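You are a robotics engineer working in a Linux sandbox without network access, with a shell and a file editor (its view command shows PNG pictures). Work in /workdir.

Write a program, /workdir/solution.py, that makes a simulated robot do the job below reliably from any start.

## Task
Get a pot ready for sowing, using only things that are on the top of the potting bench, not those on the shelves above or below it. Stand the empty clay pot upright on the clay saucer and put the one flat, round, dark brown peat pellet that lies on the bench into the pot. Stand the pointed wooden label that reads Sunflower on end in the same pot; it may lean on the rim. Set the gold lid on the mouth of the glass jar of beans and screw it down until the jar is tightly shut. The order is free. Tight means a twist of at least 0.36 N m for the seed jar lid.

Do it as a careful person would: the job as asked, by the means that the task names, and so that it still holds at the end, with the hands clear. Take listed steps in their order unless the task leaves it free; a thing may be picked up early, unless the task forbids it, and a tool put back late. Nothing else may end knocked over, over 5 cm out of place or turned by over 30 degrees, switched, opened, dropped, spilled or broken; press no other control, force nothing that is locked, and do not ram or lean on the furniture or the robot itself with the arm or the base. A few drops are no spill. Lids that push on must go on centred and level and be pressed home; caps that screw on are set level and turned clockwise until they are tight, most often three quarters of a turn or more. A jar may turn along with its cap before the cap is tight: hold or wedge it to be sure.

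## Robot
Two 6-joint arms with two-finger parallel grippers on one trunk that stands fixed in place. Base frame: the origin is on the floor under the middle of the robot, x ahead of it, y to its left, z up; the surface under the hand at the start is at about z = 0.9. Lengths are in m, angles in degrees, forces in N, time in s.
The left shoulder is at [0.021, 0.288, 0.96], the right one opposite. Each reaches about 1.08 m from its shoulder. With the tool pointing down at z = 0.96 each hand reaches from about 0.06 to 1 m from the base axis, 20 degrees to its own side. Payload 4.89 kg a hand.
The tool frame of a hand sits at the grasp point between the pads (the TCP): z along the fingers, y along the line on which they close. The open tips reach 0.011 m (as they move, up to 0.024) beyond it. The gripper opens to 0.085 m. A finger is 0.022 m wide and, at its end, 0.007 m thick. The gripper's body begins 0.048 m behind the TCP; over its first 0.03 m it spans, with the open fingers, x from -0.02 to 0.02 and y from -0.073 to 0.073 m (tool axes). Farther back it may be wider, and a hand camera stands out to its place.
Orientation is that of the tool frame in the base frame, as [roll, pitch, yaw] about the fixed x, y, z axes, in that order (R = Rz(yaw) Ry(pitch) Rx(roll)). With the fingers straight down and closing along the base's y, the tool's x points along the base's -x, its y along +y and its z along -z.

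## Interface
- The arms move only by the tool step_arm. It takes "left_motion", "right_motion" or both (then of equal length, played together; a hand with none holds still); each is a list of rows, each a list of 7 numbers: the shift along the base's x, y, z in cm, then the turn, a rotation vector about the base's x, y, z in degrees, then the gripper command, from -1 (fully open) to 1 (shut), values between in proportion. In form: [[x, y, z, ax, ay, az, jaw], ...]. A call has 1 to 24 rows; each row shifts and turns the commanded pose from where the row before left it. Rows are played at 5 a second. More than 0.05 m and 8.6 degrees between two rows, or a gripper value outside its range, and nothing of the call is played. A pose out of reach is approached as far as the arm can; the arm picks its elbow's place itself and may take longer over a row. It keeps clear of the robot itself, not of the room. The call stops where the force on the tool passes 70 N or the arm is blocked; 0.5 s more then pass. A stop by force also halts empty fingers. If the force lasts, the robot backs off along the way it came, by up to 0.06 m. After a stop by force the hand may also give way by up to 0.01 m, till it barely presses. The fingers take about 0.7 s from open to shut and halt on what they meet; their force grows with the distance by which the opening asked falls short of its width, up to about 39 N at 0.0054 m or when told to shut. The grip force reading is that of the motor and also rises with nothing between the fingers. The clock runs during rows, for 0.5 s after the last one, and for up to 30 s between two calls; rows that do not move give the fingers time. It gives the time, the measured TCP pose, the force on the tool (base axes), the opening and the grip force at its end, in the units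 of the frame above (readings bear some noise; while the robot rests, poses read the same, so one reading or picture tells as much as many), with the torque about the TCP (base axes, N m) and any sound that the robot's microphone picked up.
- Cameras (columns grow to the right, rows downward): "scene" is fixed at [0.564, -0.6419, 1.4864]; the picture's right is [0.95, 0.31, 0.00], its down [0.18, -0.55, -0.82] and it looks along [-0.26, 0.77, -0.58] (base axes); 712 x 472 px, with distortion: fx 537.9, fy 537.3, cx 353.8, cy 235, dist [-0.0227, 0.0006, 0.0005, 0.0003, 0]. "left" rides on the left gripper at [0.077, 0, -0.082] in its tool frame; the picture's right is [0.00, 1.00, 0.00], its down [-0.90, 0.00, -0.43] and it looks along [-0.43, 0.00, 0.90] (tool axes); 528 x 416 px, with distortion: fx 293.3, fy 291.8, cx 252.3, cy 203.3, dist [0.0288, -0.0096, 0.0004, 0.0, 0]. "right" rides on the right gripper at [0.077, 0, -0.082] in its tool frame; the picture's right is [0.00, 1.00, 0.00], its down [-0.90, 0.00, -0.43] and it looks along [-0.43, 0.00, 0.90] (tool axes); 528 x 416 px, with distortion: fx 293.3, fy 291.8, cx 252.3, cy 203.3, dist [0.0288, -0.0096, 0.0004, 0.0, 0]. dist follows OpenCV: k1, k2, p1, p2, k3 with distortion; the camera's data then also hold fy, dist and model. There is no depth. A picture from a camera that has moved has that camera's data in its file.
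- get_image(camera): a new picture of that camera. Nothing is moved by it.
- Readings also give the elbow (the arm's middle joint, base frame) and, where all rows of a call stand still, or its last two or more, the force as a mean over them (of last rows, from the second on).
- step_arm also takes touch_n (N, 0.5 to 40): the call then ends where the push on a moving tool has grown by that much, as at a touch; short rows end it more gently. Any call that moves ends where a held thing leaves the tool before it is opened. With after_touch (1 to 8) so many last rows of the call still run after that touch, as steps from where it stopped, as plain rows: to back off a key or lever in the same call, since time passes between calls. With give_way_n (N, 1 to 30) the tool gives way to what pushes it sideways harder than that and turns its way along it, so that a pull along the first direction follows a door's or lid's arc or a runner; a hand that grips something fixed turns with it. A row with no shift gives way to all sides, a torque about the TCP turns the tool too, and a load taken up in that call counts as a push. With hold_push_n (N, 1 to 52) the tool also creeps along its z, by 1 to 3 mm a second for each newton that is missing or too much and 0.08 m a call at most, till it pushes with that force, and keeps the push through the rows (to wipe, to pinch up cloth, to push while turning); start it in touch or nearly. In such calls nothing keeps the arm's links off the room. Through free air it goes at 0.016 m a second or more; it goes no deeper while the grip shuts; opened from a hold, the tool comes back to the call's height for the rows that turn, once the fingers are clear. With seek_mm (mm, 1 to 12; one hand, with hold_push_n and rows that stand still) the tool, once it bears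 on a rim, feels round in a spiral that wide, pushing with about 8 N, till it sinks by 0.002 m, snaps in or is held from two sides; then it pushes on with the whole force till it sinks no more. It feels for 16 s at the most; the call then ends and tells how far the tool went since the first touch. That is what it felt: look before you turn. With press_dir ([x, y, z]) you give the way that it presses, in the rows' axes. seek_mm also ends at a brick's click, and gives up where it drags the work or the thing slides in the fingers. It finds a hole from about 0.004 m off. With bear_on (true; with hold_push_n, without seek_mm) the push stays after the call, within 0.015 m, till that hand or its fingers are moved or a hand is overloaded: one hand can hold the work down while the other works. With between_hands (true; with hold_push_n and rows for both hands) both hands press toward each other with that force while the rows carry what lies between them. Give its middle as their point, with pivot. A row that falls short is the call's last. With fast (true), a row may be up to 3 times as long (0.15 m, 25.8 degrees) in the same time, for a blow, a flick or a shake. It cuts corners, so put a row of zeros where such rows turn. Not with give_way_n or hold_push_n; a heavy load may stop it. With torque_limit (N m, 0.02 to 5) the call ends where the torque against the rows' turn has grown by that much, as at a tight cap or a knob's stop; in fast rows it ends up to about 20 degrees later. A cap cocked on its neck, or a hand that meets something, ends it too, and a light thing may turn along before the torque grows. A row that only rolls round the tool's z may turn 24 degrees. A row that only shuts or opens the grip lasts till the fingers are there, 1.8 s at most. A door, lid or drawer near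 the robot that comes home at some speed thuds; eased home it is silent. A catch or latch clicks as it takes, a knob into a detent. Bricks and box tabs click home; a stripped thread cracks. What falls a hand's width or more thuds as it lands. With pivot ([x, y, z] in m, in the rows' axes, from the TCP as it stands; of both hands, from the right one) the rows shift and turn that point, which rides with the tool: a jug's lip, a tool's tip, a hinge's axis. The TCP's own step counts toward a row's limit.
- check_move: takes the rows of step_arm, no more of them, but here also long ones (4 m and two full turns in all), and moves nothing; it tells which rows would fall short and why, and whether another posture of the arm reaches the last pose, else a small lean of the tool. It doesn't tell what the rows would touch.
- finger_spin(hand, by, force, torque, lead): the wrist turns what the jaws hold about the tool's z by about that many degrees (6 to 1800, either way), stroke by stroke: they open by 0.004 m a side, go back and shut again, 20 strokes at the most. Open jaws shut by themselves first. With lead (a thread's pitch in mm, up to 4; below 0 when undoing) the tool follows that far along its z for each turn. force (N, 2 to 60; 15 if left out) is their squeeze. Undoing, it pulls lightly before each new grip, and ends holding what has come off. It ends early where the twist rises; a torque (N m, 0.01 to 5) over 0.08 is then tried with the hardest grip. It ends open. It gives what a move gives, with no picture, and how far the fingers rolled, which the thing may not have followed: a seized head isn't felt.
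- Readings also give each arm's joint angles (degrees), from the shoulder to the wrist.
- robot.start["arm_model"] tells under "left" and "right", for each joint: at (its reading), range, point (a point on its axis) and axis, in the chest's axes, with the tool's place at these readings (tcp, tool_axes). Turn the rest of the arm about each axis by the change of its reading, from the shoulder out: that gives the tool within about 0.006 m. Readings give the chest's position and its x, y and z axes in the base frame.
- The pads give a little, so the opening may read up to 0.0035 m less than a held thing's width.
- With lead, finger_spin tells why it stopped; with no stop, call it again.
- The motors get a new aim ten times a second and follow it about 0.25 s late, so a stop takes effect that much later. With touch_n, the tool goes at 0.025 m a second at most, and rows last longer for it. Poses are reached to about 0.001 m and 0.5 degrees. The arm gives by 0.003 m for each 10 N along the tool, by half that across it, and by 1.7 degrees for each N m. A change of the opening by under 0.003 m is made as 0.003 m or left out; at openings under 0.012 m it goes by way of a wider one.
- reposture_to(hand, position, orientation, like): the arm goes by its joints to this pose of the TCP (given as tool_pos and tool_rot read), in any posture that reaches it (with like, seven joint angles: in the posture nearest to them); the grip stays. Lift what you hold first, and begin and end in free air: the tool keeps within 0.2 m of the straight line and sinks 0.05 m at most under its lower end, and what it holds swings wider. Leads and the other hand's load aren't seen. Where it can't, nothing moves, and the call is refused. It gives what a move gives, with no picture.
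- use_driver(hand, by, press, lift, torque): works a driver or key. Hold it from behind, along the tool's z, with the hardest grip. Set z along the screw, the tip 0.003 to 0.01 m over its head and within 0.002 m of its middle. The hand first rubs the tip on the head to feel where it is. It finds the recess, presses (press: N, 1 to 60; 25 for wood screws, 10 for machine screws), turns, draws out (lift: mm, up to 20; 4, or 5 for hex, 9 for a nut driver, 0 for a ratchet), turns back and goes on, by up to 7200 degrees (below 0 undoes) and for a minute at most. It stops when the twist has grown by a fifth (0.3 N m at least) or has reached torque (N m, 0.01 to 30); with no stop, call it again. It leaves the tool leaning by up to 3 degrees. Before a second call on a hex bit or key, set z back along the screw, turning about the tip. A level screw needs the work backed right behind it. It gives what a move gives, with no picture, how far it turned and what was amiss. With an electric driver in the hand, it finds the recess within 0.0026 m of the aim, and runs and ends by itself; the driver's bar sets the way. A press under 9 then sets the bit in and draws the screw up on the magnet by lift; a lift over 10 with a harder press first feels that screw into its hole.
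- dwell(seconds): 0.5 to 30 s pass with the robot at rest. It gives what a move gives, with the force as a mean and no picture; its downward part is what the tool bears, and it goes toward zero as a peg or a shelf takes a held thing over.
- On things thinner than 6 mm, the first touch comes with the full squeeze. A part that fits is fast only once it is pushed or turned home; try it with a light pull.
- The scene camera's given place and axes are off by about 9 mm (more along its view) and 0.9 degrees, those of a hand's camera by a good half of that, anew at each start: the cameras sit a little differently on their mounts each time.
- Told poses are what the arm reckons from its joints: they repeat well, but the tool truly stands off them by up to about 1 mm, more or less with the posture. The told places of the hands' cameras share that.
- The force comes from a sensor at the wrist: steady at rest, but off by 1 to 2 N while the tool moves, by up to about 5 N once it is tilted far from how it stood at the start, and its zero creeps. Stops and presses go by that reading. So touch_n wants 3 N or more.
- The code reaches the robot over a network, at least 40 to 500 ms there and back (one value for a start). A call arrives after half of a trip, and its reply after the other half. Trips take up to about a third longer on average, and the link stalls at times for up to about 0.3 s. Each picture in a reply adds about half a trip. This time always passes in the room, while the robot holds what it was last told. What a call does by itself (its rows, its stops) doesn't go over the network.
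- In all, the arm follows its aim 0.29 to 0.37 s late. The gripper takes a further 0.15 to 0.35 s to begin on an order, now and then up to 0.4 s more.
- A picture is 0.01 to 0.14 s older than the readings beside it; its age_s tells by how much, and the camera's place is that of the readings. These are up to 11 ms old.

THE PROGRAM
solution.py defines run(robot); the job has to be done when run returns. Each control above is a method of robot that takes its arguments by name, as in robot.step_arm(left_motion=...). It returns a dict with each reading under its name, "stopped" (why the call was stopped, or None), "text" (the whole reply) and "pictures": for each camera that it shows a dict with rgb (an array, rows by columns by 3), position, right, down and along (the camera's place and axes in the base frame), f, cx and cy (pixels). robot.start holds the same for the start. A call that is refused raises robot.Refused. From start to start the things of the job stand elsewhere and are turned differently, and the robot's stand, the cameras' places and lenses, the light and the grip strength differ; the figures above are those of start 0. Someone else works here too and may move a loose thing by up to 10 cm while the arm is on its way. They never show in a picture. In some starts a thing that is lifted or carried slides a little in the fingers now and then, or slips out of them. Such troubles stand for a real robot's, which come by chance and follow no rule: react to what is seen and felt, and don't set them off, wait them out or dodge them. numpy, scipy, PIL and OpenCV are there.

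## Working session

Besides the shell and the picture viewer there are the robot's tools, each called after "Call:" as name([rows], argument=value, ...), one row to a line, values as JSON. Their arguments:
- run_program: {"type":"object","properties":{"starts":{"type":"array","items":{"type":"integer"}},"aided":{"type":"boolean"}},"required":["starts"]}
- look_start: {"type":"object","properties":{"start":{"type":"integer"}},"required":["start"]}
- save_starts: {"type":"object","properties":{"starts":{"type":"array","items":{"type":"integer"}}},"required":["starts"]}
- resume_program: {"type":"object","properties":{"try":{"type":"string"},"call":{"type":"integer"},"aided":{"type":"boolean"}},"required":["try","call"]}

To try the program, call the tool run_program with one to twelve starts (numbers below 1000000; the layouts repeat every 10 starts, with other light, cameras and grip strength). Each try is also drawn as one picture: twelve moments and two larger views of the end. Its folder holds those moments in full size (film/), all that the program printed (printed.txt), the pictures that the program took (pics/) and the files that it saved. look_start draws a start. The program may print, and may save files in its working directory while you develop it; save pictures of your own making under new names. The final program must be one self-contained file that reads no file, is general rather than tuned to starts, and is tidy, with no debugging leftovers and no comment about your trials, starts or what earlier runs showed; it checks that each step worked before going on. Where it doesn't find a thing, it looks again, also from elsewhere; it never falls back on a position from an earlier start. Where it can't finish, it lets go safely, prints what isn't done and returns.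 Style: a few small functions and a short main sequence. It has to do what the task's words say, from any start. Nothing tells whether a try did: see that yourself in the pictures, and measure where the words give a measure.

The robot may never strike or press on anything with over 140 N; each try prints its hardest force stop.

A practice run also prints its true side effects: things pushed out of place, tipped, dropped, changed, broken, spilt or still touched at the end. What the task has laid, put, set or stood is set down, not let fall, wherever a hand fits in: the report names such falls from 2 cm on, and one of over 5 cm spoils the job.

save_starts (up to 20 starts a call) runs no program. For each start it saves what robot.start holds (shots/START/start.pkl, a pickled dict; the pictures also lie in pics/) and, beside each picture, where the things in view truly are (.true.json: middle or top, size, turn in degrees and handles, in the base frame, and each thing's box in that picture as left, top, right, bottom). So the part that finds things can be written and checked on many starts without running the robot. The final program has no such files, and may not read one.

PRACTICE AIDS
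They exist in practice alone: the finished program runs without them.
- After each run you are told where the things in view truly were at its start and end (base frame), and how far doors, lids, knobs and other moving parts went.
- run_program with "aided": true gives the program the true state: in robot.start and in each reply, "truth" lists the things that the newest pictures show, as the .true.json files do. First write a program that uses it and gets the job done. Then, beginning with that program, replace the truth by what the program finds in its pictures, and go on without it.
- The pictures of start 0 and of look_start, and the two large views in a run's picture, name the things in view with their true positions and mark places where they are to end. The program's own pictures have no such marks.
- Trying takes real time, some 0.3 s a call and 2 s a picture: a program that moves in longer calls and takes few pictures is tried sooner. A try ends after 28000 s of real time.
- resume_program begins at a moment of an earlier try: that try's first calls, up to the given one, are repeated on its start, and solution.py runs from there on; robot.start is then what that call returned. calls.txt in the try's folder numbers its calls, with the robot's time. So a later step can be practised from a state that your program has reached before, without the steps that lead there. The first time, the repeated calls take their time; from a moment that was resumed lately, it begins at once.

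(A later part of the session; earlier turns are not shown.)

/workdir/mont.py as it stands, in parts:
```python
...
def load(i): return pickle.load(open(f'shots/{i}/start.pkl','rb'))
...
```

View /workdir/view/scene_a.png

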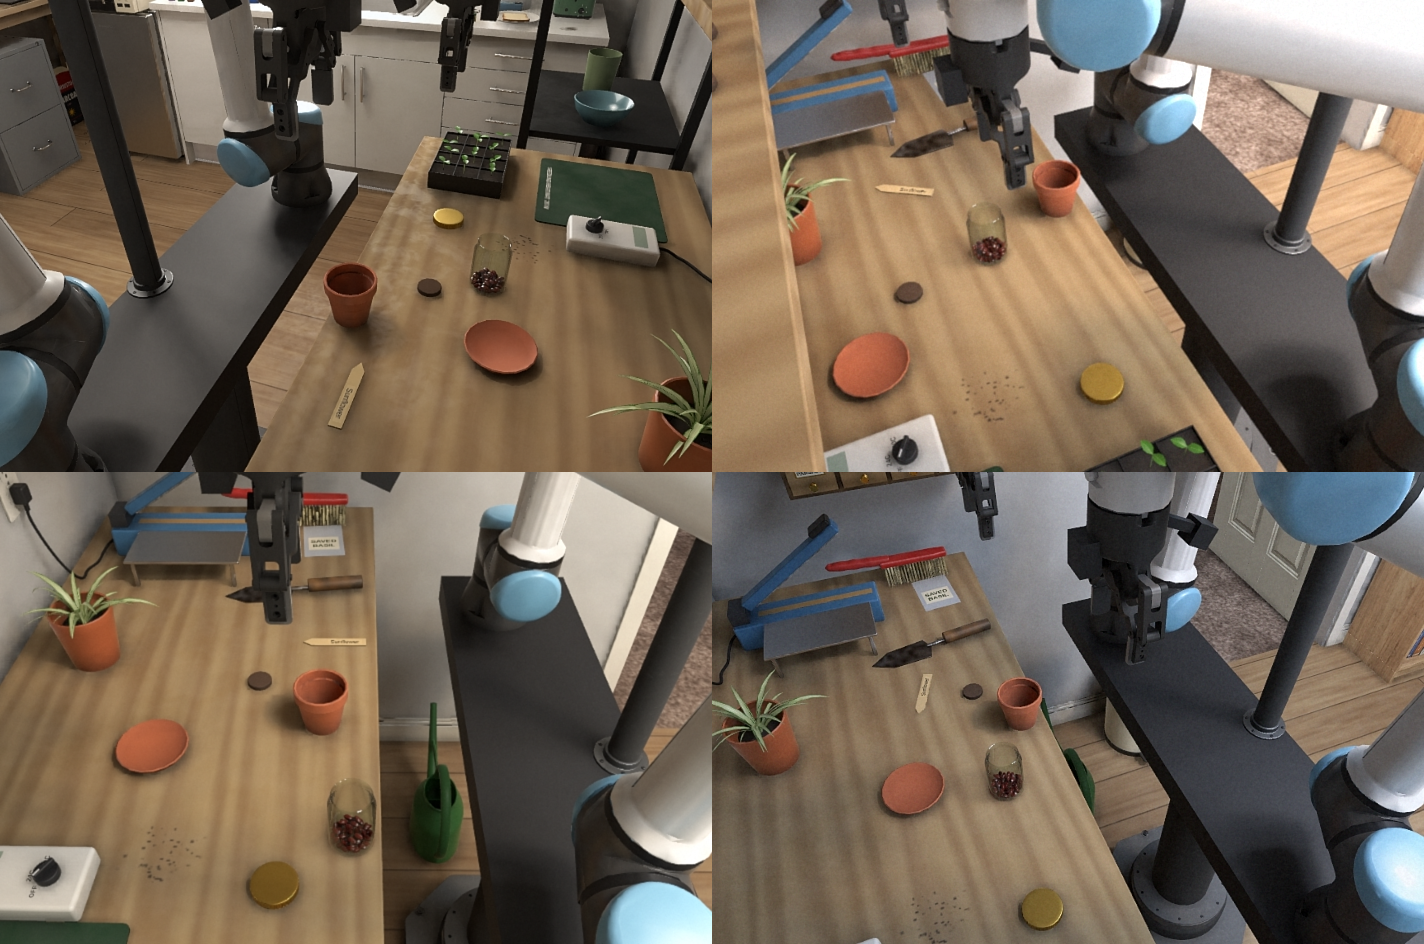

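View /workdir/view/scene_b.png

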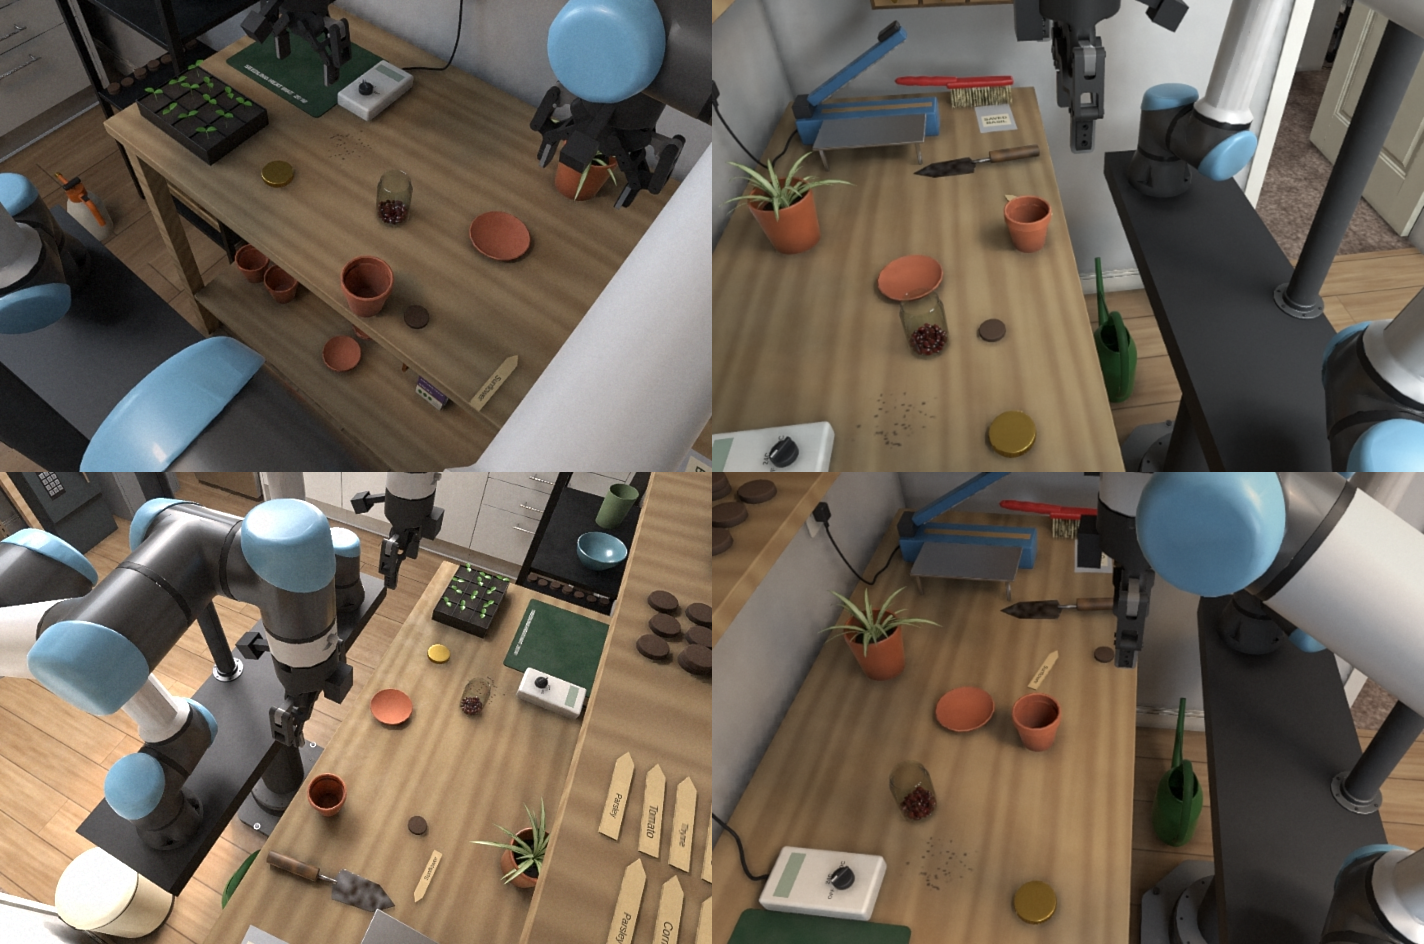

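View /workdir/view/scene_c.png

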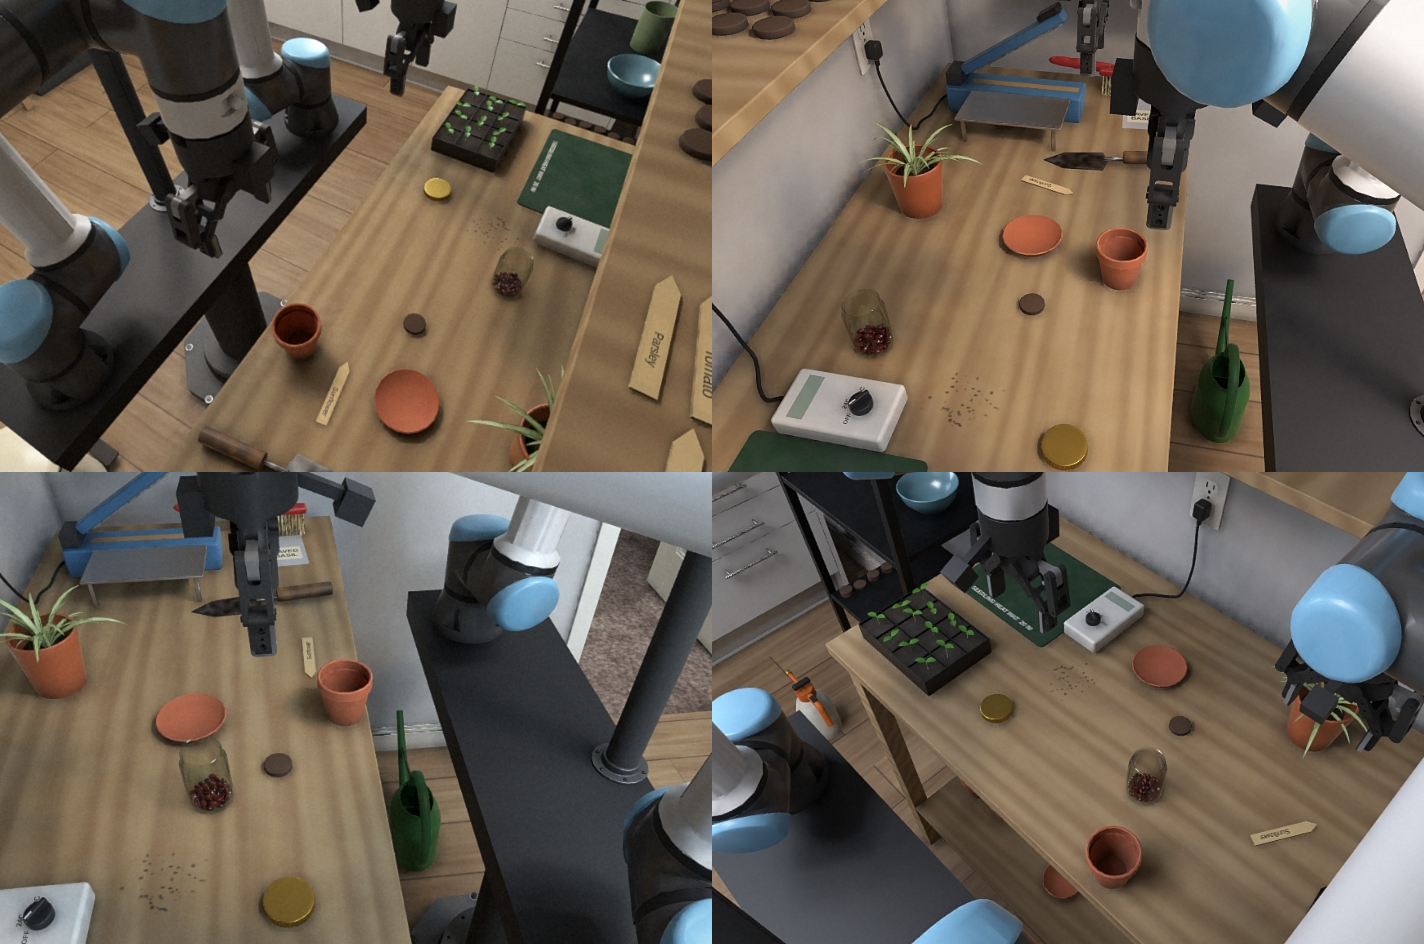

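```bash
cd /workdir; python3 -c "
import json,pickle
for i in range(20):
    s=pickle.load(open(f'shots/{i}/start.pkl','rb'))
    print('---',i,s['left_tool_pos'],s['right_tool_pos'],s['left_tool_rot'],s['right_tool_rot'],s['chest position'],s['scene']['position'] if 'scene' in s else s['pictures']['scene']['position'])
    seen={}
    for c in ('scene','left','right'):
        for t in json.load(open(f'shots/{i}/pics/000_{c}.true.json'))['things']: seen[t['name']]=t
    for n,t in seen.items(): print('   ',n,t['centre'],t.get('size'),t.get('yaw'),t.get('tilt'),t.get('foot_top_z'))
"
```

```text
--- 0 [0.4435, 0.168, 1.2189] [0.3491, -0.1689, 1.2814] [-180.0, 0.0, 180.0] [179.9, 0.0, 180.0] [-0.0002, -0.0001, 0.9601] [ 0.564  -0.6419  1.4864]
    clay pot [0.355, -0.059, 0.937] [0.08, 0.069, 0.074] -105.0 0 [0.9, 0.974]
    clay saucer [0.583, -0.063, 0.907] [0.104, 0.104, 0.014] 156.0 0 [0.9, 0.914]
    peat pellet [0.458, 0.039, 0.904] [0.04, 0.04, 0.009] -153.0 0 [0.9, 0.909]
    plant label [0.401, -0.202, 0.901] [0.11, 0.018, 0.003] -90.0 0 [0.9, 0.903]
    seed jar [0.547, 0.082, 0.944] [0.06, 0.06, 0.088] -62.0 0 [0.9, 0.988]
    seed jar lid [0.45, 0.25, 0.906] [0.058, 0.058, 0.012] -180.0 0 [0.9, 0.912]
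    heat mat dial [0.712, 0.258, 0.94] None None None None
    seedling tray [0.46, 0.47, 0.934] [0.154, 0.214, 0.069] -180.0 0 [0.9, 0.969]
    garden trowel [0.478, -0.38, 0.913] [0.265, 0.06, 0.026] -172.0 0 [0.9, 0.926]
--- 1 [0.4696, 0.0682, 1.2207] [0.5124, -0.2822, 1.2197] [-179.9, 0.1, -179.9] [-180.0, -0.1, 180.0] [-0.0001, 0.0, 0.9599] [0.6139 0.5903 1.6349]
    clay pot [0.319, -0.152, 0.937] [0.08, 0.069, 0.074] -49.0 0 [0.9, 0.974]
    clay saucer [0.678, 0.051, 0.907] [0.104, 0.104, 0.014] -108.0 0 [0.9, 0.914]
    peat pellet [0.722, -0.039, 1.364] [0.04, 0.04, 0.009] -92.0 0 [1.36, 1.369]
    plant label [0.556, -0.304, 0.901] [0.11, 0.018, 0.003] 149.0 0 [0.9, 0.903]
    seed jar [0.461, -0.095, 0.944] [0.06, 0.06, 0.088] 11.0 0 [0.9, 0.988]
    seed jar lid [0.4, 0.2, 0.906] [0.058, 0.058, 0.012] -180.0 0 [0.9, 0.912]
    garden trowel [0.428, -0.43, 0.913] [0.265, 0.06, 0.026] -172.0 0 [0.9, 0.926]
    heat mat dial [0.662, 0.208, 0.94] None None None None
    spider plant [0.739, -0.223, 0.975] [0.216, 0.189, 0.149] -180.0 0 [0.9, 1.049]
    bag sealer press arm [0.654, -0.6, 1.065] None None None None
    heat mat [0.68, 0.348, 0.916] [0.365, 0.24, 0.032] -90.0 0 [0.9, 0.932]
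    bag sealer [0.66, -0.54, 0.945] [0.3, 0.2, 0.09] 180.0 0 [0.9, 0.99]
--- 2 [0.4153, 0.2279, 1.2867] [0.5124, -0.2821, 1.2293] [-179.9, 0.0, 179.9] [180.0, 0.0, 180.0] [-0.0001, 0.0001, 0.9599] [0.3503 0.6769 1.5784]
    clay pot [0.406, 0.022, 0.937] [0.08, 0.069, 0.074] -81.0 0 [0.9, 0.974]
    clay saucer [0.649, 0.083, 0.907] [0.104, 0.104, 0.014] 159.0 0 [0.9, 0.914]
    peat pellet [0.512, -0.067, 0.904] [0.04, 0.04, 0.009] 32.0 0 [0.9, 0.909]
    plant label [0.394, -0.173, 0.901] [0.11, 0.018, 0.003] -180.0 0 [0.9, 0.903]
    seed jar [0.358, 0.228, 0.944] [0.06, 0.06, 0.088] 119.0 0 [0.9, 0.988]
    garden trowel [0.478, -0.33, 0.913] [0.265, 0.06, 0.026] -172.0 0 [0.9, 0.926]
    bag sealer press arm [0.704, -0.5, 1.065] None None None None
    seed jar lid [0.45, 0.3, 0.906] [0.058, 0.058, 0.012] 180.0 0 [0.9, 0.912]
    bag sealer [0.71, -0.44, 0.945] [0.3, 0.2, 0.09] 180.0 0 [0.9, 0.99]
    seed pouch [0.43, -0.53, 0.901] None None None None
    spider plant [0.789, -0.123, 0.975] [0.216, 0.189, 0.149] 180.0 0 [0.9, 1.049]
    hand brush [0.52, -0.62, 0.939] [0.284, 0.036, 0.078] 180.0 0 [0.9, 0.978]
    bag sealer plug [0.94, -0.33, 1.1] [0.026, 0.032, 0.026] -90.0 90 [1.084, 1.116]
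--- 3 [0.3618, 0.1398, 1.2892] [0.4305, -0.1986, 1.2683] [179.9, 0.0, 179.9] [-180.0, 0.0, 180.0] [-0.0001, -0.0, 0.96] [0.5903 0.5552 1.6643]
    clay pot [0.414, -0.109, 0.937] [0.08, 0.069, 0.074] 147.0 0 [0.9, 0.974]
    clay saucer [0.633, -0.019, 0.907] [0.104, 0.104, 0.014] -17.0 0 [0.9, 0.914]
    peat pellet [0.482, -0.212, 0.904] [0.04, 0.04, 0.009] -131.0 0 [0.9, 0.909]
    plant label [0.574, -0.244, 0.901] [0.11, 0.018, 0.003] -110.0 0 [0.9, 0.903]
    seed jar [0.485, 0.026, 0.944] [0.06, 0.06, 0.088] -142.0 0 [0.9, 0.988]
    garden trowel [0.527, -0.381, 0.913] [0.265, 0.06, 0.026] -172.0 0 [0.9, 0.926]
    seed jar lid [0.5, 0.25, 0.906] [0.058, 0.058, 0.012] 180.0 0 [0.9, 0.912]
--- 4 [0.4603, 0.1151, 1.1912] [0.4774, -0.294, 1.2373] [-180.0, 0.0, 180.0] [-180.0, 0.1, 180.0] [-0.0, -0.0001, 0.9602] [-0.0198 -0.3763  1.7083]
    clay pot [0.351, -0.097, 0.937] [0.08, 0.069, 0.074] -2.0 0 [0.9, 0.974]
    clay saucer [0.596, -0.189, 0.907] [0.104, 0.104, 0.014] 29.0 0 [0.9, 0.914]
    peat pellet [0.381, -0.175, 0.904] [0.04, 0.04, 0.009] -76.0 0 [0.9, 0.909]
    plant label [0.376, -0.326, 0.901] [0.11, 0.018, 0.003] 177.0 0 [0.9, 0.903]
    seed jar [0.519, -0.017, 0.944] [0.06, 0.06, 0.088] 128.0 0 [0.9, 0.988]
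    seed jar lid [0.45, 0.2, 0.906] [0.058, 0.058, 0.012] -180.0 0 [0.9, 0.912]
    garden trowel [0.478, -0.43, 0.913] [0.265, 0.06, 0.026] -172.0 0 [0.9, 0.926]
    heat mat dial [0.712, 0.208, 0.94] None None None None
    seedling tray [0.46, 0.42, 0.934] [0.154, 0.214, 0.069] -180.0 0 [0.9, 0.969]
    bag sealer press arm [0.704, -0.6, 1.065] None None None None
    heat mat [0.73, 0.348, 0.916] [0.365, 0.24, 0.032] -90.0 0 [0.9, 0.932]
    spider plant [0.789, -0.223, 0.975] [0.216, 0.189, 0.149] -180.0 0 [0.9, 1.049]
--- 5 [0.361, 0.1419, 1.2802] [0.3656, -0.1287, 1.2829] [180.0, 0.0, -180.0] [180.0, 0.0, 180.0] [-0.0001, -0.0001, 0.96] [0.4429 0.6178 1.5574]
    clay pot [0.394, -0.115, 0.937] [0.08, 0.069, 0.074] -115.0 0 [0.9, 0.974]
    clay saucer [0.592, -0.043, 0.907] [0.104, 0.104, 0.014] 3.0 0 [0.9, 0.914]
    peat pellet [0.467, 0.079, 0.904] [0.04, 0.04, 0.009] -149.0 0 [0.9, 0.909]
    plant label [0.388, -0.222, 0.901] [0.11, 0.018, 0.003] 136.0 0 [0.9, 0.903]
    seed jar [0.559, 0.086, 0.944] [0.06, 0.06, 0.088] 109.0 0 [0.9, 0.988]
    seed jar lid [0.45, 0.25, 0.906] [0.058, 0.058, 0.012] 180.0 0 [0.9, 0.912]
--- 6 [0.3792, 0.0811, 1.2901] [0.3992, -0.2559, 1.293] [180.0, 0.0, 180.0] [-180.0, 0.0, 180.0] [-0.0, 0.0001, 0.9597] [ 0.5993 -0.5063  1.8064]
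    clay pot [0.395, -0.245, 0.937] [0.08, 0.069, 0.074] -134.0 0 [0.9, 0.974]
    clay saucer [0.41, 0.038, 0.907] [0.104, 0.104, 0.014] 81.0 0 [0.9, 0.914]
    peat pellet [0.782, 0.059, 1.364] [0.04, 0.04, 0.009] -94.0 0 [1.36, 1.369]
    plant label [0.833, -0.34, 1.361] [0.11, 0.018, 0.003] -91.0 0 [1.36, 1.363]
    seed jar [0.582, 0.135, 0.944] [0.06, 0.06, 0.088] 107.0 0 [0.9, 0.988]
    garden trowel [0.477, -0.381, 0.913] [0.265, 0.06, 0.026] -172.0 0 [0.9, 0.926]
    seed jar lid [0.45, 0.25, 0.906] [0.058, 0.058, 0.012] 180.0 0 [0.9, 0.912]
--- 7 [0.3591, 0.146, 1.2797] [0.3728, -0.1068, 1.2386] [-180.0, 0.0, 180.0] [-179.9, 0.0, 180.0] [-0.0002, 0.0001, 0.9599] [0.3776 0.6001 1.6596]
    clay pot [0.485, 0.014, 0.937] [0.08, 0.069, 0.074] 160.0 0 [0.9, 0.974]
    clay saucer [0.62, -0.03, 0.907] [0.104, 0.104, 0.014] 180.0 0 [0.9, 0.914]
    peat pellet [0.782, 0.109, 1.364] [0.04, 0.04, 0.009] -94.0 0 [1.36, 1.369]
    plant label [0.494, -0.152, 0.901] [0.11, 0.018, 0.003] 71.0 0 [0.9, 0.903]
    seed jar [0.652, 0.165, 0.944] [0.06, 0.06, 0.088] -50.0 0 [0.9, 0.988]
    garden trowel [0.478, -0.33, 0.913] [0.265, 0.06, 0.026] -172.0 0 [0.9, 0.926]
    seed jar lid [0.45, 0.3, 0.906] [0.058, 0.058, 0.012] -180.0 0 [0.9, 0.912]
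--- 8 [0.4456, 0.1627, 1.2282] [0.4145, -0.23, 1.2583] [180.0, -0.1, 180.0] [-180.0, 0.0, 180.0] [0.0, 0.0002, 0.9602] [ 0.7068 -0.4854  1.7026]
    clay pot [0.44, -0.197, 0.937] [0.08, 0.069, 0.074] 122.0 0 [0.9, 0.974]
    clay saucer [0.643, -0.198, 0.907] [0.104, 0.104, 0.014] -9.0 0 [0.9, 0.914]
    peat pellet [0.822, 0.01, 1.364] [0.04, 0.04, 0.009] -92.0 0 [1.36, 1.369]
    plant label [0.818, -0.221, 1.361] [0.11, 0.018, 0.003] -91.0 0 [1.36, 1.363]
    seed jar [0.71, 0.093, 0.944] [0.06, 0.06, 0.088] 107.0 0 [0.9, 0.988]
    seed jar lid [0.5, 0.25, 0.906] [0.058, 0.058, 0.012] 180.0 0 [0.9, 0.912]
    garden trowel [0.527, -0.381, 0.913] [0.265, 0.06, 0.026] -172.0 0 [0.9, 0.926]
    heat mat dial [0.762, 0.258, 0.94] None None None None
    seedling tray [0.51, 0.47, 0.934] [0.154, 0.214, 0.069] 180.0 0 [0.9, 0.969]
--- 9 [0.3718, 0.1143, 1.2623] [0.4951, -0.2635, 1.2087] [-180.0, 0.0, -179.9] [-180.0, 0.0, 179.9] [-0.0001, -0.0001, 0.96] [0.3749 0.5998 1.6178]
    clay pot [0.419, -0.111, 0.937] [0.08, 0.069, 0.074] 23.0 0 [0.9, 0.974]
    clay saucer [0.577, -0.174, 0.907] [0.104, 0.104, 0.014] -16.0 0 [0.9, 0.914]
    peat pellet [0.825, -0.04, 1.364] [0.04, 0.04, 0.009] -93.0 0 [1.36, 1.369]
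    plant label [0.582, -0.328, 0.901] [0.11, 0.018, 0.003] -17.0 0 [0.9, 0.903]
    seed jar [0.756, 0.086, 0.944] [0.06, 0.06, 0.088] 175.0 0 [0.9, 0.988]
    garden trowel [0.477, -0.431, 0.913] [0.265, 0.06, 0.026] -172.0 0 [0.9, 0.926]
    seed jar lid [0.45, 0.2, 0.906] [0.058, 0.058, 0.012] 180.0 0 [0.9, 0.912]
    spider plant [0.789, -0.223, 0.975] [0.216, 0.189, 0.149] 180.0 0 [0.9, 1.049]
    bag sealer press arm [0.704, -0.6, 1.065] None None None None
--- 10 [0.4489, 0.1547, 1.2307] [0.4203, -0.2193, 1.2663] [179.9, 0.2, 179.9] [180.0, 0.0, 179.9] [0.0, 0.0001, 0.96] [0.4272 0.6313 1.5397]
    clay pot [0.355, -0.059, 0.937] [0.08, 0.069, 0.074] -105.0 0 [0.9, 0.974]
    clay saucer [0.583, -0.063, 0.907] [0.104, 0.104, 0.014] 156.0 0 [0.9, 0.914]
    peat pellet [0.458, 0.039, 0.904] [0.04, 0.04, 0.009] -153.0 0 [0.9, 0.909]
    plant label [0.401, -0.202, 0.901] [0.11, 0.018, 0.003] -90.0 0 [0.9, 0.903]
    seed jar [0.547, 0.082, 0.944] [0.06, 0.06, 0.088] -62.0 0 [0.9, 0.988]
    seed jar lid [0.45, 0.25, 0.906] [0.058, 0.058, 0.012] 180.0 0 [0.9, 0.912]
    garden trowel [0.477, -0.381, 0.913] [0.265, 0.06, 0.026] -172.0 0 [0.9, 0.926]
    heat mat dial [0.712, 0.258, 0.94] None None None None
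    seedling tray [0.46, 0.47, 0.934] [0.154, 0.214, 0.069] 180.0 0 [0.9, 0.969]
--- 11 [0.3799, 0.0778, 1.2538] [0.5129, -0.2819, 1.2284] [180.0, 0.0, -180.0] [180.0, -0.1, 180.0] [-0.0002, 0.0, 0.9602] [ 0.0104 -0.3715  1.788 ]
    clay pot [0.319, -0.152, 0.937] [0.08, 0.069, 0.074] -49.0 0 [0.9, 0.974]
    clay saucer [0.678, 0.051, 0.907] [0.104, 0.104, 0.014] -108.0 0 [0.9, 0.914]
    peat pellet [0.601, -0.06, 0.904] [0.04, 0.04, 0.009] -12.0 0 [0.9, 0.909]
    plant label [0.556, -0.304, 0.901] [0.11, 0.018, 0.003] 149.0 0 [0.9, 0.903]
    seed jar [0.461, -0.095, 0.944] [0.06, 0.06, 0.088] 11.0 0 [0.9, 0.988]
    seed jar lid [0.4, 0.2, 0.906] [0.058, 0.058, 0.012] -180.0 0 [0.9, 0.912]
    garden trowel [0.428, -0.43, 0.913] [0.265, 0.06, 0.026] -172.0 0 [0.9, 0.926]
    spider plant [0.739, -0.223, 0.975] [0.216, 0.189, 0.149] -180.0 0 [0.9, 1.049]
    bag sealer press arm [0.654, -0.6, 1.065] None None None None
    heat mat dial [0.662, 0.208, 0.94] None None None None
--- 12 [0.5059, 0.3821, 1.1983] [0.5125, -0.2824, 1.1984] [-180.0, 0.0, 180.0] [-180.0, 0.0, 179.9] [0.0002, 0.0002, 0.9601] [0.0158 0.4502 1.6834]
    clay pot [0.406, 0.022, 0.937] [0.08, 0.069, 0.074] -81.0 0 [0.9, 0.974]
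    clay saucer [0.649, 0.083, 0.907] [0.104, 0.104, 0.014] 159.0 0 [0.9, 0.914]
    peat pellet [0.512, -0.067, 0.904] [0.04, 0.04, 0.009] 32.0 0 [0.9, 0.909]
    plant label [0.394, -0.173, 0.901] [0.11, 0.018, 0.003] -180.0 0 [0.9, 0.903]
    seed jar [0.358, 0.229, 0.944] [0.06, 0.06, 0.088] 116.0 0 [0.9, 0.988]
    garden trowel [0.478, -0.33, 0.913] [0.265, 0.06, 0.026] -172.0 0 [0.9, 0.926]
    seed jar lid [0.45, 0.3, 0.906] [0.058, 0.058, 0.012] 180.0 0 [0.9, 0.912]
    seedling tray [0.46, 0.52, 0.934] [0.154, 0.214, 0.069] 180.0 0 [0.9, 0.969]
    bag sealer press arm [0.704, -0.5, 1.065] None None None None
    heat mat dial [0.712, 0.308, 0.94] None None None None
    heat mat [0.73, 0.447, 0.916] [0.365, 0.24, 0.032] -90.0 0 [0.9, 0.932]
    bag sealer [0.71, -0.44, 0.945] [0.3, 0.2, 0.09] 180.0 0 [0.9, 0.99]
    seed chest cornflower drawer [0.522, -0.671, 1.158] None None None None
    seed pouch [0.43, -0.53, 0.901] None None None None
    seed chest chili drawer [0.418, -0.671, 1.23] None None None None
    seed chest radish drawer [0.418, -0.671, 1.158] None None None None
--- 13 [0.3632, 0.1386, 1.2703] [0.5139, -0.224, 1.2171] [179.9, 0.0, 180.0] [180.0, 0.0, 179.9] [-0.0, -0.0001, 0.9599] [0.5136 0.5223 1.7108]
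    clay pot [0.414, -0.109, 0.937] [0.08, 0.069, 0.074] 147.0 0 [0.9, 0.974]
    clay saucer [0.633, -0.019, 0.907] [0.104, 0.104, 0.014] -17.0 0 [0.9, 0.914]
    peat pellet [0.482, -0.212, 0.904] [0.04, 0.04, 0.009] -131.0 0 [0.9, 0.909]
    plant label [0.818, -0.221, 1.361] [0.11, 0.018, 0.003] -91.0 0 [1.36, 1.363]
    seed jar [0.485, 0.026, 0.944] [0.06, 0.06, 0.088] -142.0 0 [0.9, 0.988]
    garden trowel [0.527, -0.381, 0.913] [0.265, 0.06, 0.026] -172.0 0 [0.9, 0.926]
    seed jar lid [0.5, 0.25, 0.906] [0.058, 0.058, 0.012] 180.0 0 [0.9, 0.912]
    bag sealer press arm [0.754, -0.55, 1.065] None None None None
    spider plant [0.839, -0.173, 0.975] [0.216, 0.189, 0.149] 180.0 0 [0.9, 1.049]
--- 14 [0.3787, 0.0872, 1.2405] [0.4437, -0.3427, 1.2557] [-180.0, 0.0, -180.0] [-180.0, 0.0, -180.0] [0.0, -0.0001, 0.9601] [-0.041  -0.3721  1.6944]
    clay pot [0.351, -0.097, 0.937] [0.08, 0.069, 0.074] -2.0 0 [0.9, 0.974]
    clay saucer [0.596, -0.189, 0.907] [0.104, 0.104, 0.014] 29.0 0 [0.9, 0.914]
    peat pellet [0.381, -0.175, 0.904] [0.04, 0.04, 0.009] -76.0 0 [0.9, 0.909]
    plant label [0.376, -0.326, 0.901] [0.11, 0.018, 0.003] 177.0 0 [0.9, 0.903]
    seed jar [0.519, -0.017, 0.944] [0.06, 0.06, 0.088] 128.0 0 [0.9, 0.988]
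    seed jar lid [0.45, 0.2, 0.906] [0.058, 0.058, 0.012] -180.0 0 [0.9, 0.912]
    garden trowel [0.478, -0.43, 0.913] [0.265, 0.06, 0.026] -172.0 0 [0.9, 0.926]
    bag sealer press arm [0.704, -0.6, 1.065] None None None None
--- 15 [0.363, 0.1387, 1.2947] [0.343, -0.1831, 1.2893] [-180.0, -0.1, -179.8] [-179.9, 0.1, -179.9] [-0.0, -0.0, 0.9601] [ 0.6913 -0.4126  1.6872]
    clay pot [0.394, -0.115, 0.937] [0.08, 0.069, 0.074] -115.0 0 [0.9, 0.974]
    clay saucer [0.592, -0.043, 0.907] [0.104, 0.104, 0.014] 3.0 0 [0.9, 0.914]
    peat pellet [0.772, 0.011, 1.364] [0.04, 0.04, 0.009] -92.0 0 [1.36, 1.369]
    plant label [0.768, -0.221, 1.361] [0.11, 0.018, 0.003] -91.0 0 [1.36, 1.363]
    seed jar [0.559, 0.086, 0.944] [0.06, 0.06, 0.088] 109.0 0 [0.9, 0.988]
    seed jar lid [0.45, 0.25, 0.906] [0.058, 0.058, 0.012] -180.0 0 [0.9, 0.912]
    garden trowel [0.478, -0.38, 0.913] [0.265, 0.06, 0.026] -172.0 0 [0.9, 0.926]
--- 16 [0.4435, 0.1669, 1.2564] [0.4305, -0.198, 1.2346] [-180.0, -0.1, 179.9] [180.0, 0.0, 180.0] [-0.0002, 0.0002, 0.96] [ 0.5212 -0.6716  1.6809]
    clay pot [0.395, -0.245, 0.937] [0.08, 0.069, 0.074] -134.0 0 [0.9, 0.974]
    clay saucer [0.41, 0.038, 0.907] [0.104, 0.104, 0.014] 81.0 0 [0.9, 0.914]
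    peat pellet [0.825, 0.01, 1.373] [0.04, 0.04, 0.009] -91.0 0 [1.369, 1.378]
    plant label [0.768, -0.221, 1.361] [0.11, 0.018, 0.003] -91.0 0 [1.36, 1.363]
    seed jar [0.582, 0.135, 0.944] [0.06, 0.06, 0.088] 107.0 0 [0.9, 0.988]
    seed jar lid [0.45, 0.25, 0.906] [0.058, 0.058, 0.012] 180.0 0 [0.9, 0.912]
    garden trowel [0.477, -0.381, 0.913] [0.265, 0.06, 0.026] -172.0 0 [0.9, 0.926]
    heat mat dial [0.712, 0.258, 0.94] None None None None
--- 17 [0.3553, 0.155, 1.2777] [0.3636, -0.1352, 1.2695] [180.0, 0.0, 179.9] [-180.0, 0.0, 180.0] [-0.0001, -0.0001, 0.96] [ 0.4497 -0.5933  1.5979]
    clay pot [0.485, 0.014, 0.937] [0.08, 0.069, 0.074] 160.0 0 [0.9, 0.974]
    clay saucer [0.62, -0.03, 0.907] [0.104, 0.104, 0.014] 180.0 0 [0.9, 0.914]
    peat pellet [0.782, 0.109, 1.364] [0.04, 0.04, 0.009] -94.0 0 [1.36, 1.369]
    plant label [0.768, -0.171, 1.361] [0.11, 0.018, 0.003] -91.0 0 [1.36, 1.363]
    seed jar [0.652, 0.165, 0.944] [0.06, 0.06, 0.088] -50.0 0 [0.9, 0.988]
    seed jar lid [0.45, 0.3, 0.906] [0.058, 0.058, 0.012] 180.0 0 [0.9, 0.912]
    garden trowel [0.477, -0.331, 0.913] [0.265, 0.06, 0.026] -172.0 0 [0.9, 0.926]
--- 18 [0.4606, 0.1135, 1.2083] [0.4327, -0.1936, 1.2476] [-180.0, 0.0, 179.9] [-180.0, 0.0, 180.0] [-0.0001, -0.0, 0.9601] [ 0.6647 -0.5938  1.6147]
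    clay pot [0.44, -0.197, 0.937] [0.08, 0.069, 0.074] 122.0 0 [0.9, 0.974]
    clay saucer [0.643, -0.198, 0.907] [0.104, 0.104, 0.014] -9.0 0 [0.9, 0.914]
    peat pellet [0.822, 0.01, 1.364] [0.04, 0.04, 0.009] -92.0 0 [1.36, 1.369]
    plant label [0.535, -0.239, 0.901] [0.11, 0.018, 0.003] -82.0 0 [0.9, 0.903]
    seed jar [0.71, 0.093, 0.944] [0.06, 0.06, 0.088] 107.0 0 [0.9, 0.988]
    seed jar lid [0.5, 0.25, 0.906] [0.058, 0.058, 0.012] 180.0 0 [0.9, 0.912]
    garden trowel [0.527, -0.381, 0.913] [0.265, 0.06, 0.026] -172.0 0 [0.9, 0.926]
    heat mat dial [0.762, 0.258, 0.94] None None None None
--- 19 [0.3737, 0.1032, 1.2861] [0.4376, -0.1834, 1.2218] [-179.9, 0.2, 179.9] [180.0, 0.2, 180.0] [-0.0003, -0.0001, 0.96] [0.6393 0.6045 1.5974]
    clay pot [0.419, -0.111, 0.937] [0.08, 0.069, 0.074] 23.0 0 [0.9, 0.974]
    clay saucer [0.577, -0.174, 0.907] [0.104, 0.104, 0.014] -16.0 0 [0.9, 0.914]
    peat pellet [0.782, 0.009, 1.364] [0.04, 0.04, 0.009] -94.0 0 [1.36, 1.369]
    plant label [0.804, -0.271, 1.361] [0.11, 0.018, 0.003] -87.0 0 [1.36, 1.363]
    seed jar [0.756, 0.086, 0.944] [0.06, 0.06, 0.088] 175.0 0 [0.9, 0.988]
    seed jar lid [0.45, 0.2, 0.906] [0.058, 0.058, 0.012] -180.0 0 [0.9, 0.912]
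    garden trowel [0.478, -0.43, 0.913] [0.265, 0.06, 0.026] -172.0 0 [0.9, 0.926]
```

```bash
cd /workdir; python3 -c "
import json,pickle
for L in range(10):
    seen={}
    for i in (L,L+10):
      for c in ('scene','left','right'):
        for t in json.load(open(f'shots/{i}/pics/000_{c}.true.json'))['things']:
            if t['centre'][2]<1.0 and t['centre'][2]>0.89: seen[t['name']]=t
    print(L, ' | '.join(f\"{n.split()[-1]} {seen[n]['centre'][0]:.3f},{seen[n]['centre'][1]:.3f}\"+(f\" y{seen[n]['yaw']}\" if 'label' in n else '') for n in ('clay pot','clay saucer','peat pellet','plant label','seed jar','seed jar lid','garden trowel','spider plant') if n in seen))
names={}
for i in range(20):
  for c in ('scene','left','right'):
    for t in json.load(open(f'shots/{i}/pics/000_{c}.true.json'))['things']:
        names.setdefault(t['name'],(i,t))
for n,t in names.items(): print(n,t)
"
cat > mont2.py <<'E'
import pickle,cv2,numpy as np,sys
def load(i): return pickle.load(open(f'shots/{i}/start.pkl','rb'))
for name,ids in (('a',range(1,4)),('b',range(4,7)),('c',range(7,10))):
    m=np.vstack([np.hstack([load(i)['pictures'][c]['rgb'] for i in ids]) for c in ('left','right')])
    cv2.imwrite(f'view/hand_{name}.png',m[:,:,::-1])
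E
python3 mont2.py
```

```text
0 pot 0.355,-0.059 | saucer 0.583,-0.063 | pellet 0.458,0.039 | label 0.401,-0.202 y-90.0 | jar 0.547,0.082 | lid 0.450,0.250 | trowel 0.477,-0.381
1 pot 0.319,-0.152 | saucer 0.678,0.051 | pellet 0.601,-0.060 | label 0.556,-0.304 y149.0 | jar 0.461,-0.095 | lid 0.400,0.200 | trowel 0.428,-0.430 | plant 0.739,-0.223
2 pot 0.406,0.022 | saucer 0.649,0.083 | pellet 0.512,-0.067 | label 0.394,-0.173 y-180.0 | jar 0.358,0.229 | lid 0.450,0.300 | trowel 0.478,-0.330 | plant 0.789,-0.123
3 pot 0.414,-0.109 | saucer 0.633,-0.019 | pellet 0.482,-0.212 | label 0.574,-0.244 y-110.0 | jar 0.485,0.026 | lid 0.500,0.250 | trowel 0.527,-0.381 | plant 0.839,-0.173
4 pot 0.351,-0.097 | saucer 0.596,-0.189 | pellet 0.381,-0.175 | label 0.376,-0.326 y177.0 | jar 0.519,-0.017 | lid 0.450,0.200 | trowel 0.478,-0.430 | plant 0.789,-0.223
5 pot 0.394,-0.115 | saucer 0.592,-0.043 | pellet 0.467,0.079 | label 0.388,-0.222 y136.0 | jar 0.559,0.086 | lid 0.450,0.250 | trowel 0.478,-0.380
6 pot 0.395,-0.245 | saucer 0.410,0.038 | pellet 0.583,-0.199 | label 0.641,-0.284 y88.0 | jar 0.582,0.135 | lid 0.450,0.250 | trowel 0.477,-0.381
7 pot 0.485,0.014 | saucer 0.620,-0.030 | pellet 0.385,-0.200 | label 0.494,-0.152 y71.0 | jar 0.652,0.165 | lid 0.450,0.300 | trowel 0.477,-0.331
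8 pot 0.440,-0.197 | saucer 0.643,-0.198 | pellet 0.595,-0.066 | label 0.535,-0.239 y-82.0 | jar 0.710,0.093 | lid 0.500,0.250 | trowel 0.527,-0.381
9 pot 0.419,-0.111 | saucer 0.577,-0.174 | pellet 0.544,-0.026 | label 0.582,-0.328 y-17.0 | jar 0.756,0.086 | lid 0.450,0.200 | trowel 0.478,-0.430 | plant 0.789,-0.223
clay pot (0, {'name': 'clay pot', 'centre': [0.355, -0.059, 0.937], 'size': [0.08, 0.069, 0.074], 'yaw': -105.0, 'tilt': 0, 'foot_top_z': [0.9, 0.974], 'box': [323, 262, 378, 328]})
clay saucer (0, {'name': 'clay saucer', 'centre': [0.583, -0.063, 0.907], 'size': [0.104, 0.104, 0.014], 'yaw': 156.0, 'tilt': 0, 'foot_top_z': [0.9, 0.914], 'box': [464, 319, 538, 374]})
peat pellet (0, {'name': 'peat pellet', 'centre': [0.458, 0.039, 0.904], 'size': [0.04, 0.04, 0.009], 'yaw': -153.0, 'tilt': 0, 'foot_top_z': [0.9, 0.909], 'box': [417, 278, 441, 297]})
plant label (0, {'name': 'plant label', 'centre': [0.401, -0.202, 0.901], 'size': [0.11, 0.018, 0.003], 'yaw': -90.0, 'tilt': 0, 'foot_top_z': [0.9, 0.903], 'box': [327, 363, 365, 430]})
seed jar (0, {'name': 'seed jar', 'centre': [0.547, 0.082, 0.944], 'size': [0.06, 0.06, 0.088], 'yaw': -62.0, 'tilt': 0, 'foot_top_z': [0.9, 0.988], 'box': [469, 233, 512, 295]})
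seed jar lid (0, {'name': 'seed jar lid', 'centre': [0.45, 0.25, 0.906], 'size': [0.058, 0.058, 0.012], 'yaw': -180.0, 'tilt': 0, 'foot_top_z': [0.9, 0.912], 'box': [433, 208, 464, 229]})
heat mat dial (0, {'name': 'heat mat dial', 'centre': [0.712, 0.258, 0.94], 'handles': [[0.712, 0.258, 0.944]], 'moves': 'turns', 'axis': [0.0, 0.0, -1.0], 'pivot': [0.712, 0.258, 0.932], 'now': -60.0, 'shut_open': [-60.0, 60.0], 'box': [585, 216, 604, 233]})
seedling tray (0, {'name': 'seedling tray', 'centre': [0.46, 0.47, 0.934], 'size': [0.154, 0.214, 0.069], 'yaw': -180.0, 'tilt': 0, 'foot_top_z': [0.9, 0.969], 'box': [427, 126, 512, 200]})
garden trowel (0, {'name': 'garden trowel', 'centre': [0.478, -0.38, 0.913], 'size': [0.265, 0.06, 0.026], 'yaw': -172.0, 'tilt': 0, 'foot_top_z': [0.9, 0.926]})
spider plant (1, {'name': 'spider plant', 'centre': [0.739, -0.223, 0.975], 'size': [0.216, 0.189, 0.149], 'yaw': -180.0, 'tilt': 0, 'foot_top_z': [0.9, 1.049], 'box': [69, 153, 142, 266]})
bag sealer press arm (1, {'name': 'bag sealer press arm', 'centre': [0.654, -0.6, 1.065], 'handles': [[0.583, -0.6, 1.129]], 'moves': 'turns', 'axis': [0.0, -1.0, 0.0], 'pivot': [0.792, -0.6, 0.978], 'now': -32.0, 'shut_open': [-32.0, 0.0], 'box': [53, -5, 141, 91]})
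heat mat (1, {'name': 'heat mat', 'centre': [0.68, 0.348, 0.916], 'size': [0.365, 0.24, 0.032], 'yaw': -90.0, 'tilt': 0, 'foot_top_z': [0.9, 0.932], 'box': [112, 414, 293, 476]})
bag sealer (1, {'name': 'bag sealer', 'centre': [0.66, -0.54, 0.945], 'size': [0.3, 0.2, 0.09], 'yaw': 180.0, 'tilt': 0, 'foot_top_z': [0.9, 0.99], 'box': [57, 70, 186, 171]})
seed pouch (2, {'name': 'seed pouch', 'centre': [0.43, -0.53, 0.901], 'corners': [[0.393, -0.598, 0.9], [0.478, -0.591, 0.9], [0.467, -0.462, 0.9], [0.382, -0.469, 0.9]], 'top_z': 0.901, 'own_corners': [[0.467, -0.462, 0.9], [0.382, -0.469, 0.9], [0.393, -0.598, 0.9], [0.478, -0.591, 0.9]], 'lies_open': 1.0, 'box': [303, 53, 345, 85]})
hand brush (2, {'name': 'hand brush', 'centre': [0.52, -0.62, 0.939], 'size': [0.284, 0.036, 0.078], 'yaw': 180.0, 'tilt': 0, 'foot_top_z': [0.9, 0.978], 'handles': [[0.604, -0.62, 0.963]], 'box': [221, 16, 348, 34]})
bag sealer plug (2, {'name': 'bag sealer plug', 'centre': [0.94, -0.33, 1.1], 'size': [0.026, 0.032, 0.026], 'yaw': -90.0, 'tilt': 90, 'foot_top_z': [1.084, 1.116], 'box': [8, 11, 33, 39]})
seed chest cornflower drawer (12, {'name': 'seed chest cornflower drawer', 'centre': [0.522, -0.671, 1.158], 'handles': [[0.522, -0.611, 1.16]], 'moves': 'slides', 'axis': [0.0, 1.0, 0.0], 'now': 0.0, 'shut_open': [0.0, 0.125], 'box': [593, -5, 648, 28]})
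seed chest chili drawer (12, {'name': 'seed chest chili drawer', 'centre': [0.418, -0.671, 1.23], 'handles': [[0.418, -0.611, 1.232]], 'moves': 'slides', 'axis': [0.0, 1.0, 0.0], 'now': 0.0, 'shut_open': [0.0, 0.125], 'box': [661, -5, 713, 12]})
seed chest radish drawer (12, {'name': 'seed chest radish drawer', 'centre': [0.418, -0.671, 1.158], 'handles': [[0.418, -0.611, 1.16]], 'moves': 'slides', 'axis': [0.0, 1.0, 0.0], 'now': 0.0, 'shut_open': [0.0, 0.125], 'box': [640, -2, 704, 50]})
```

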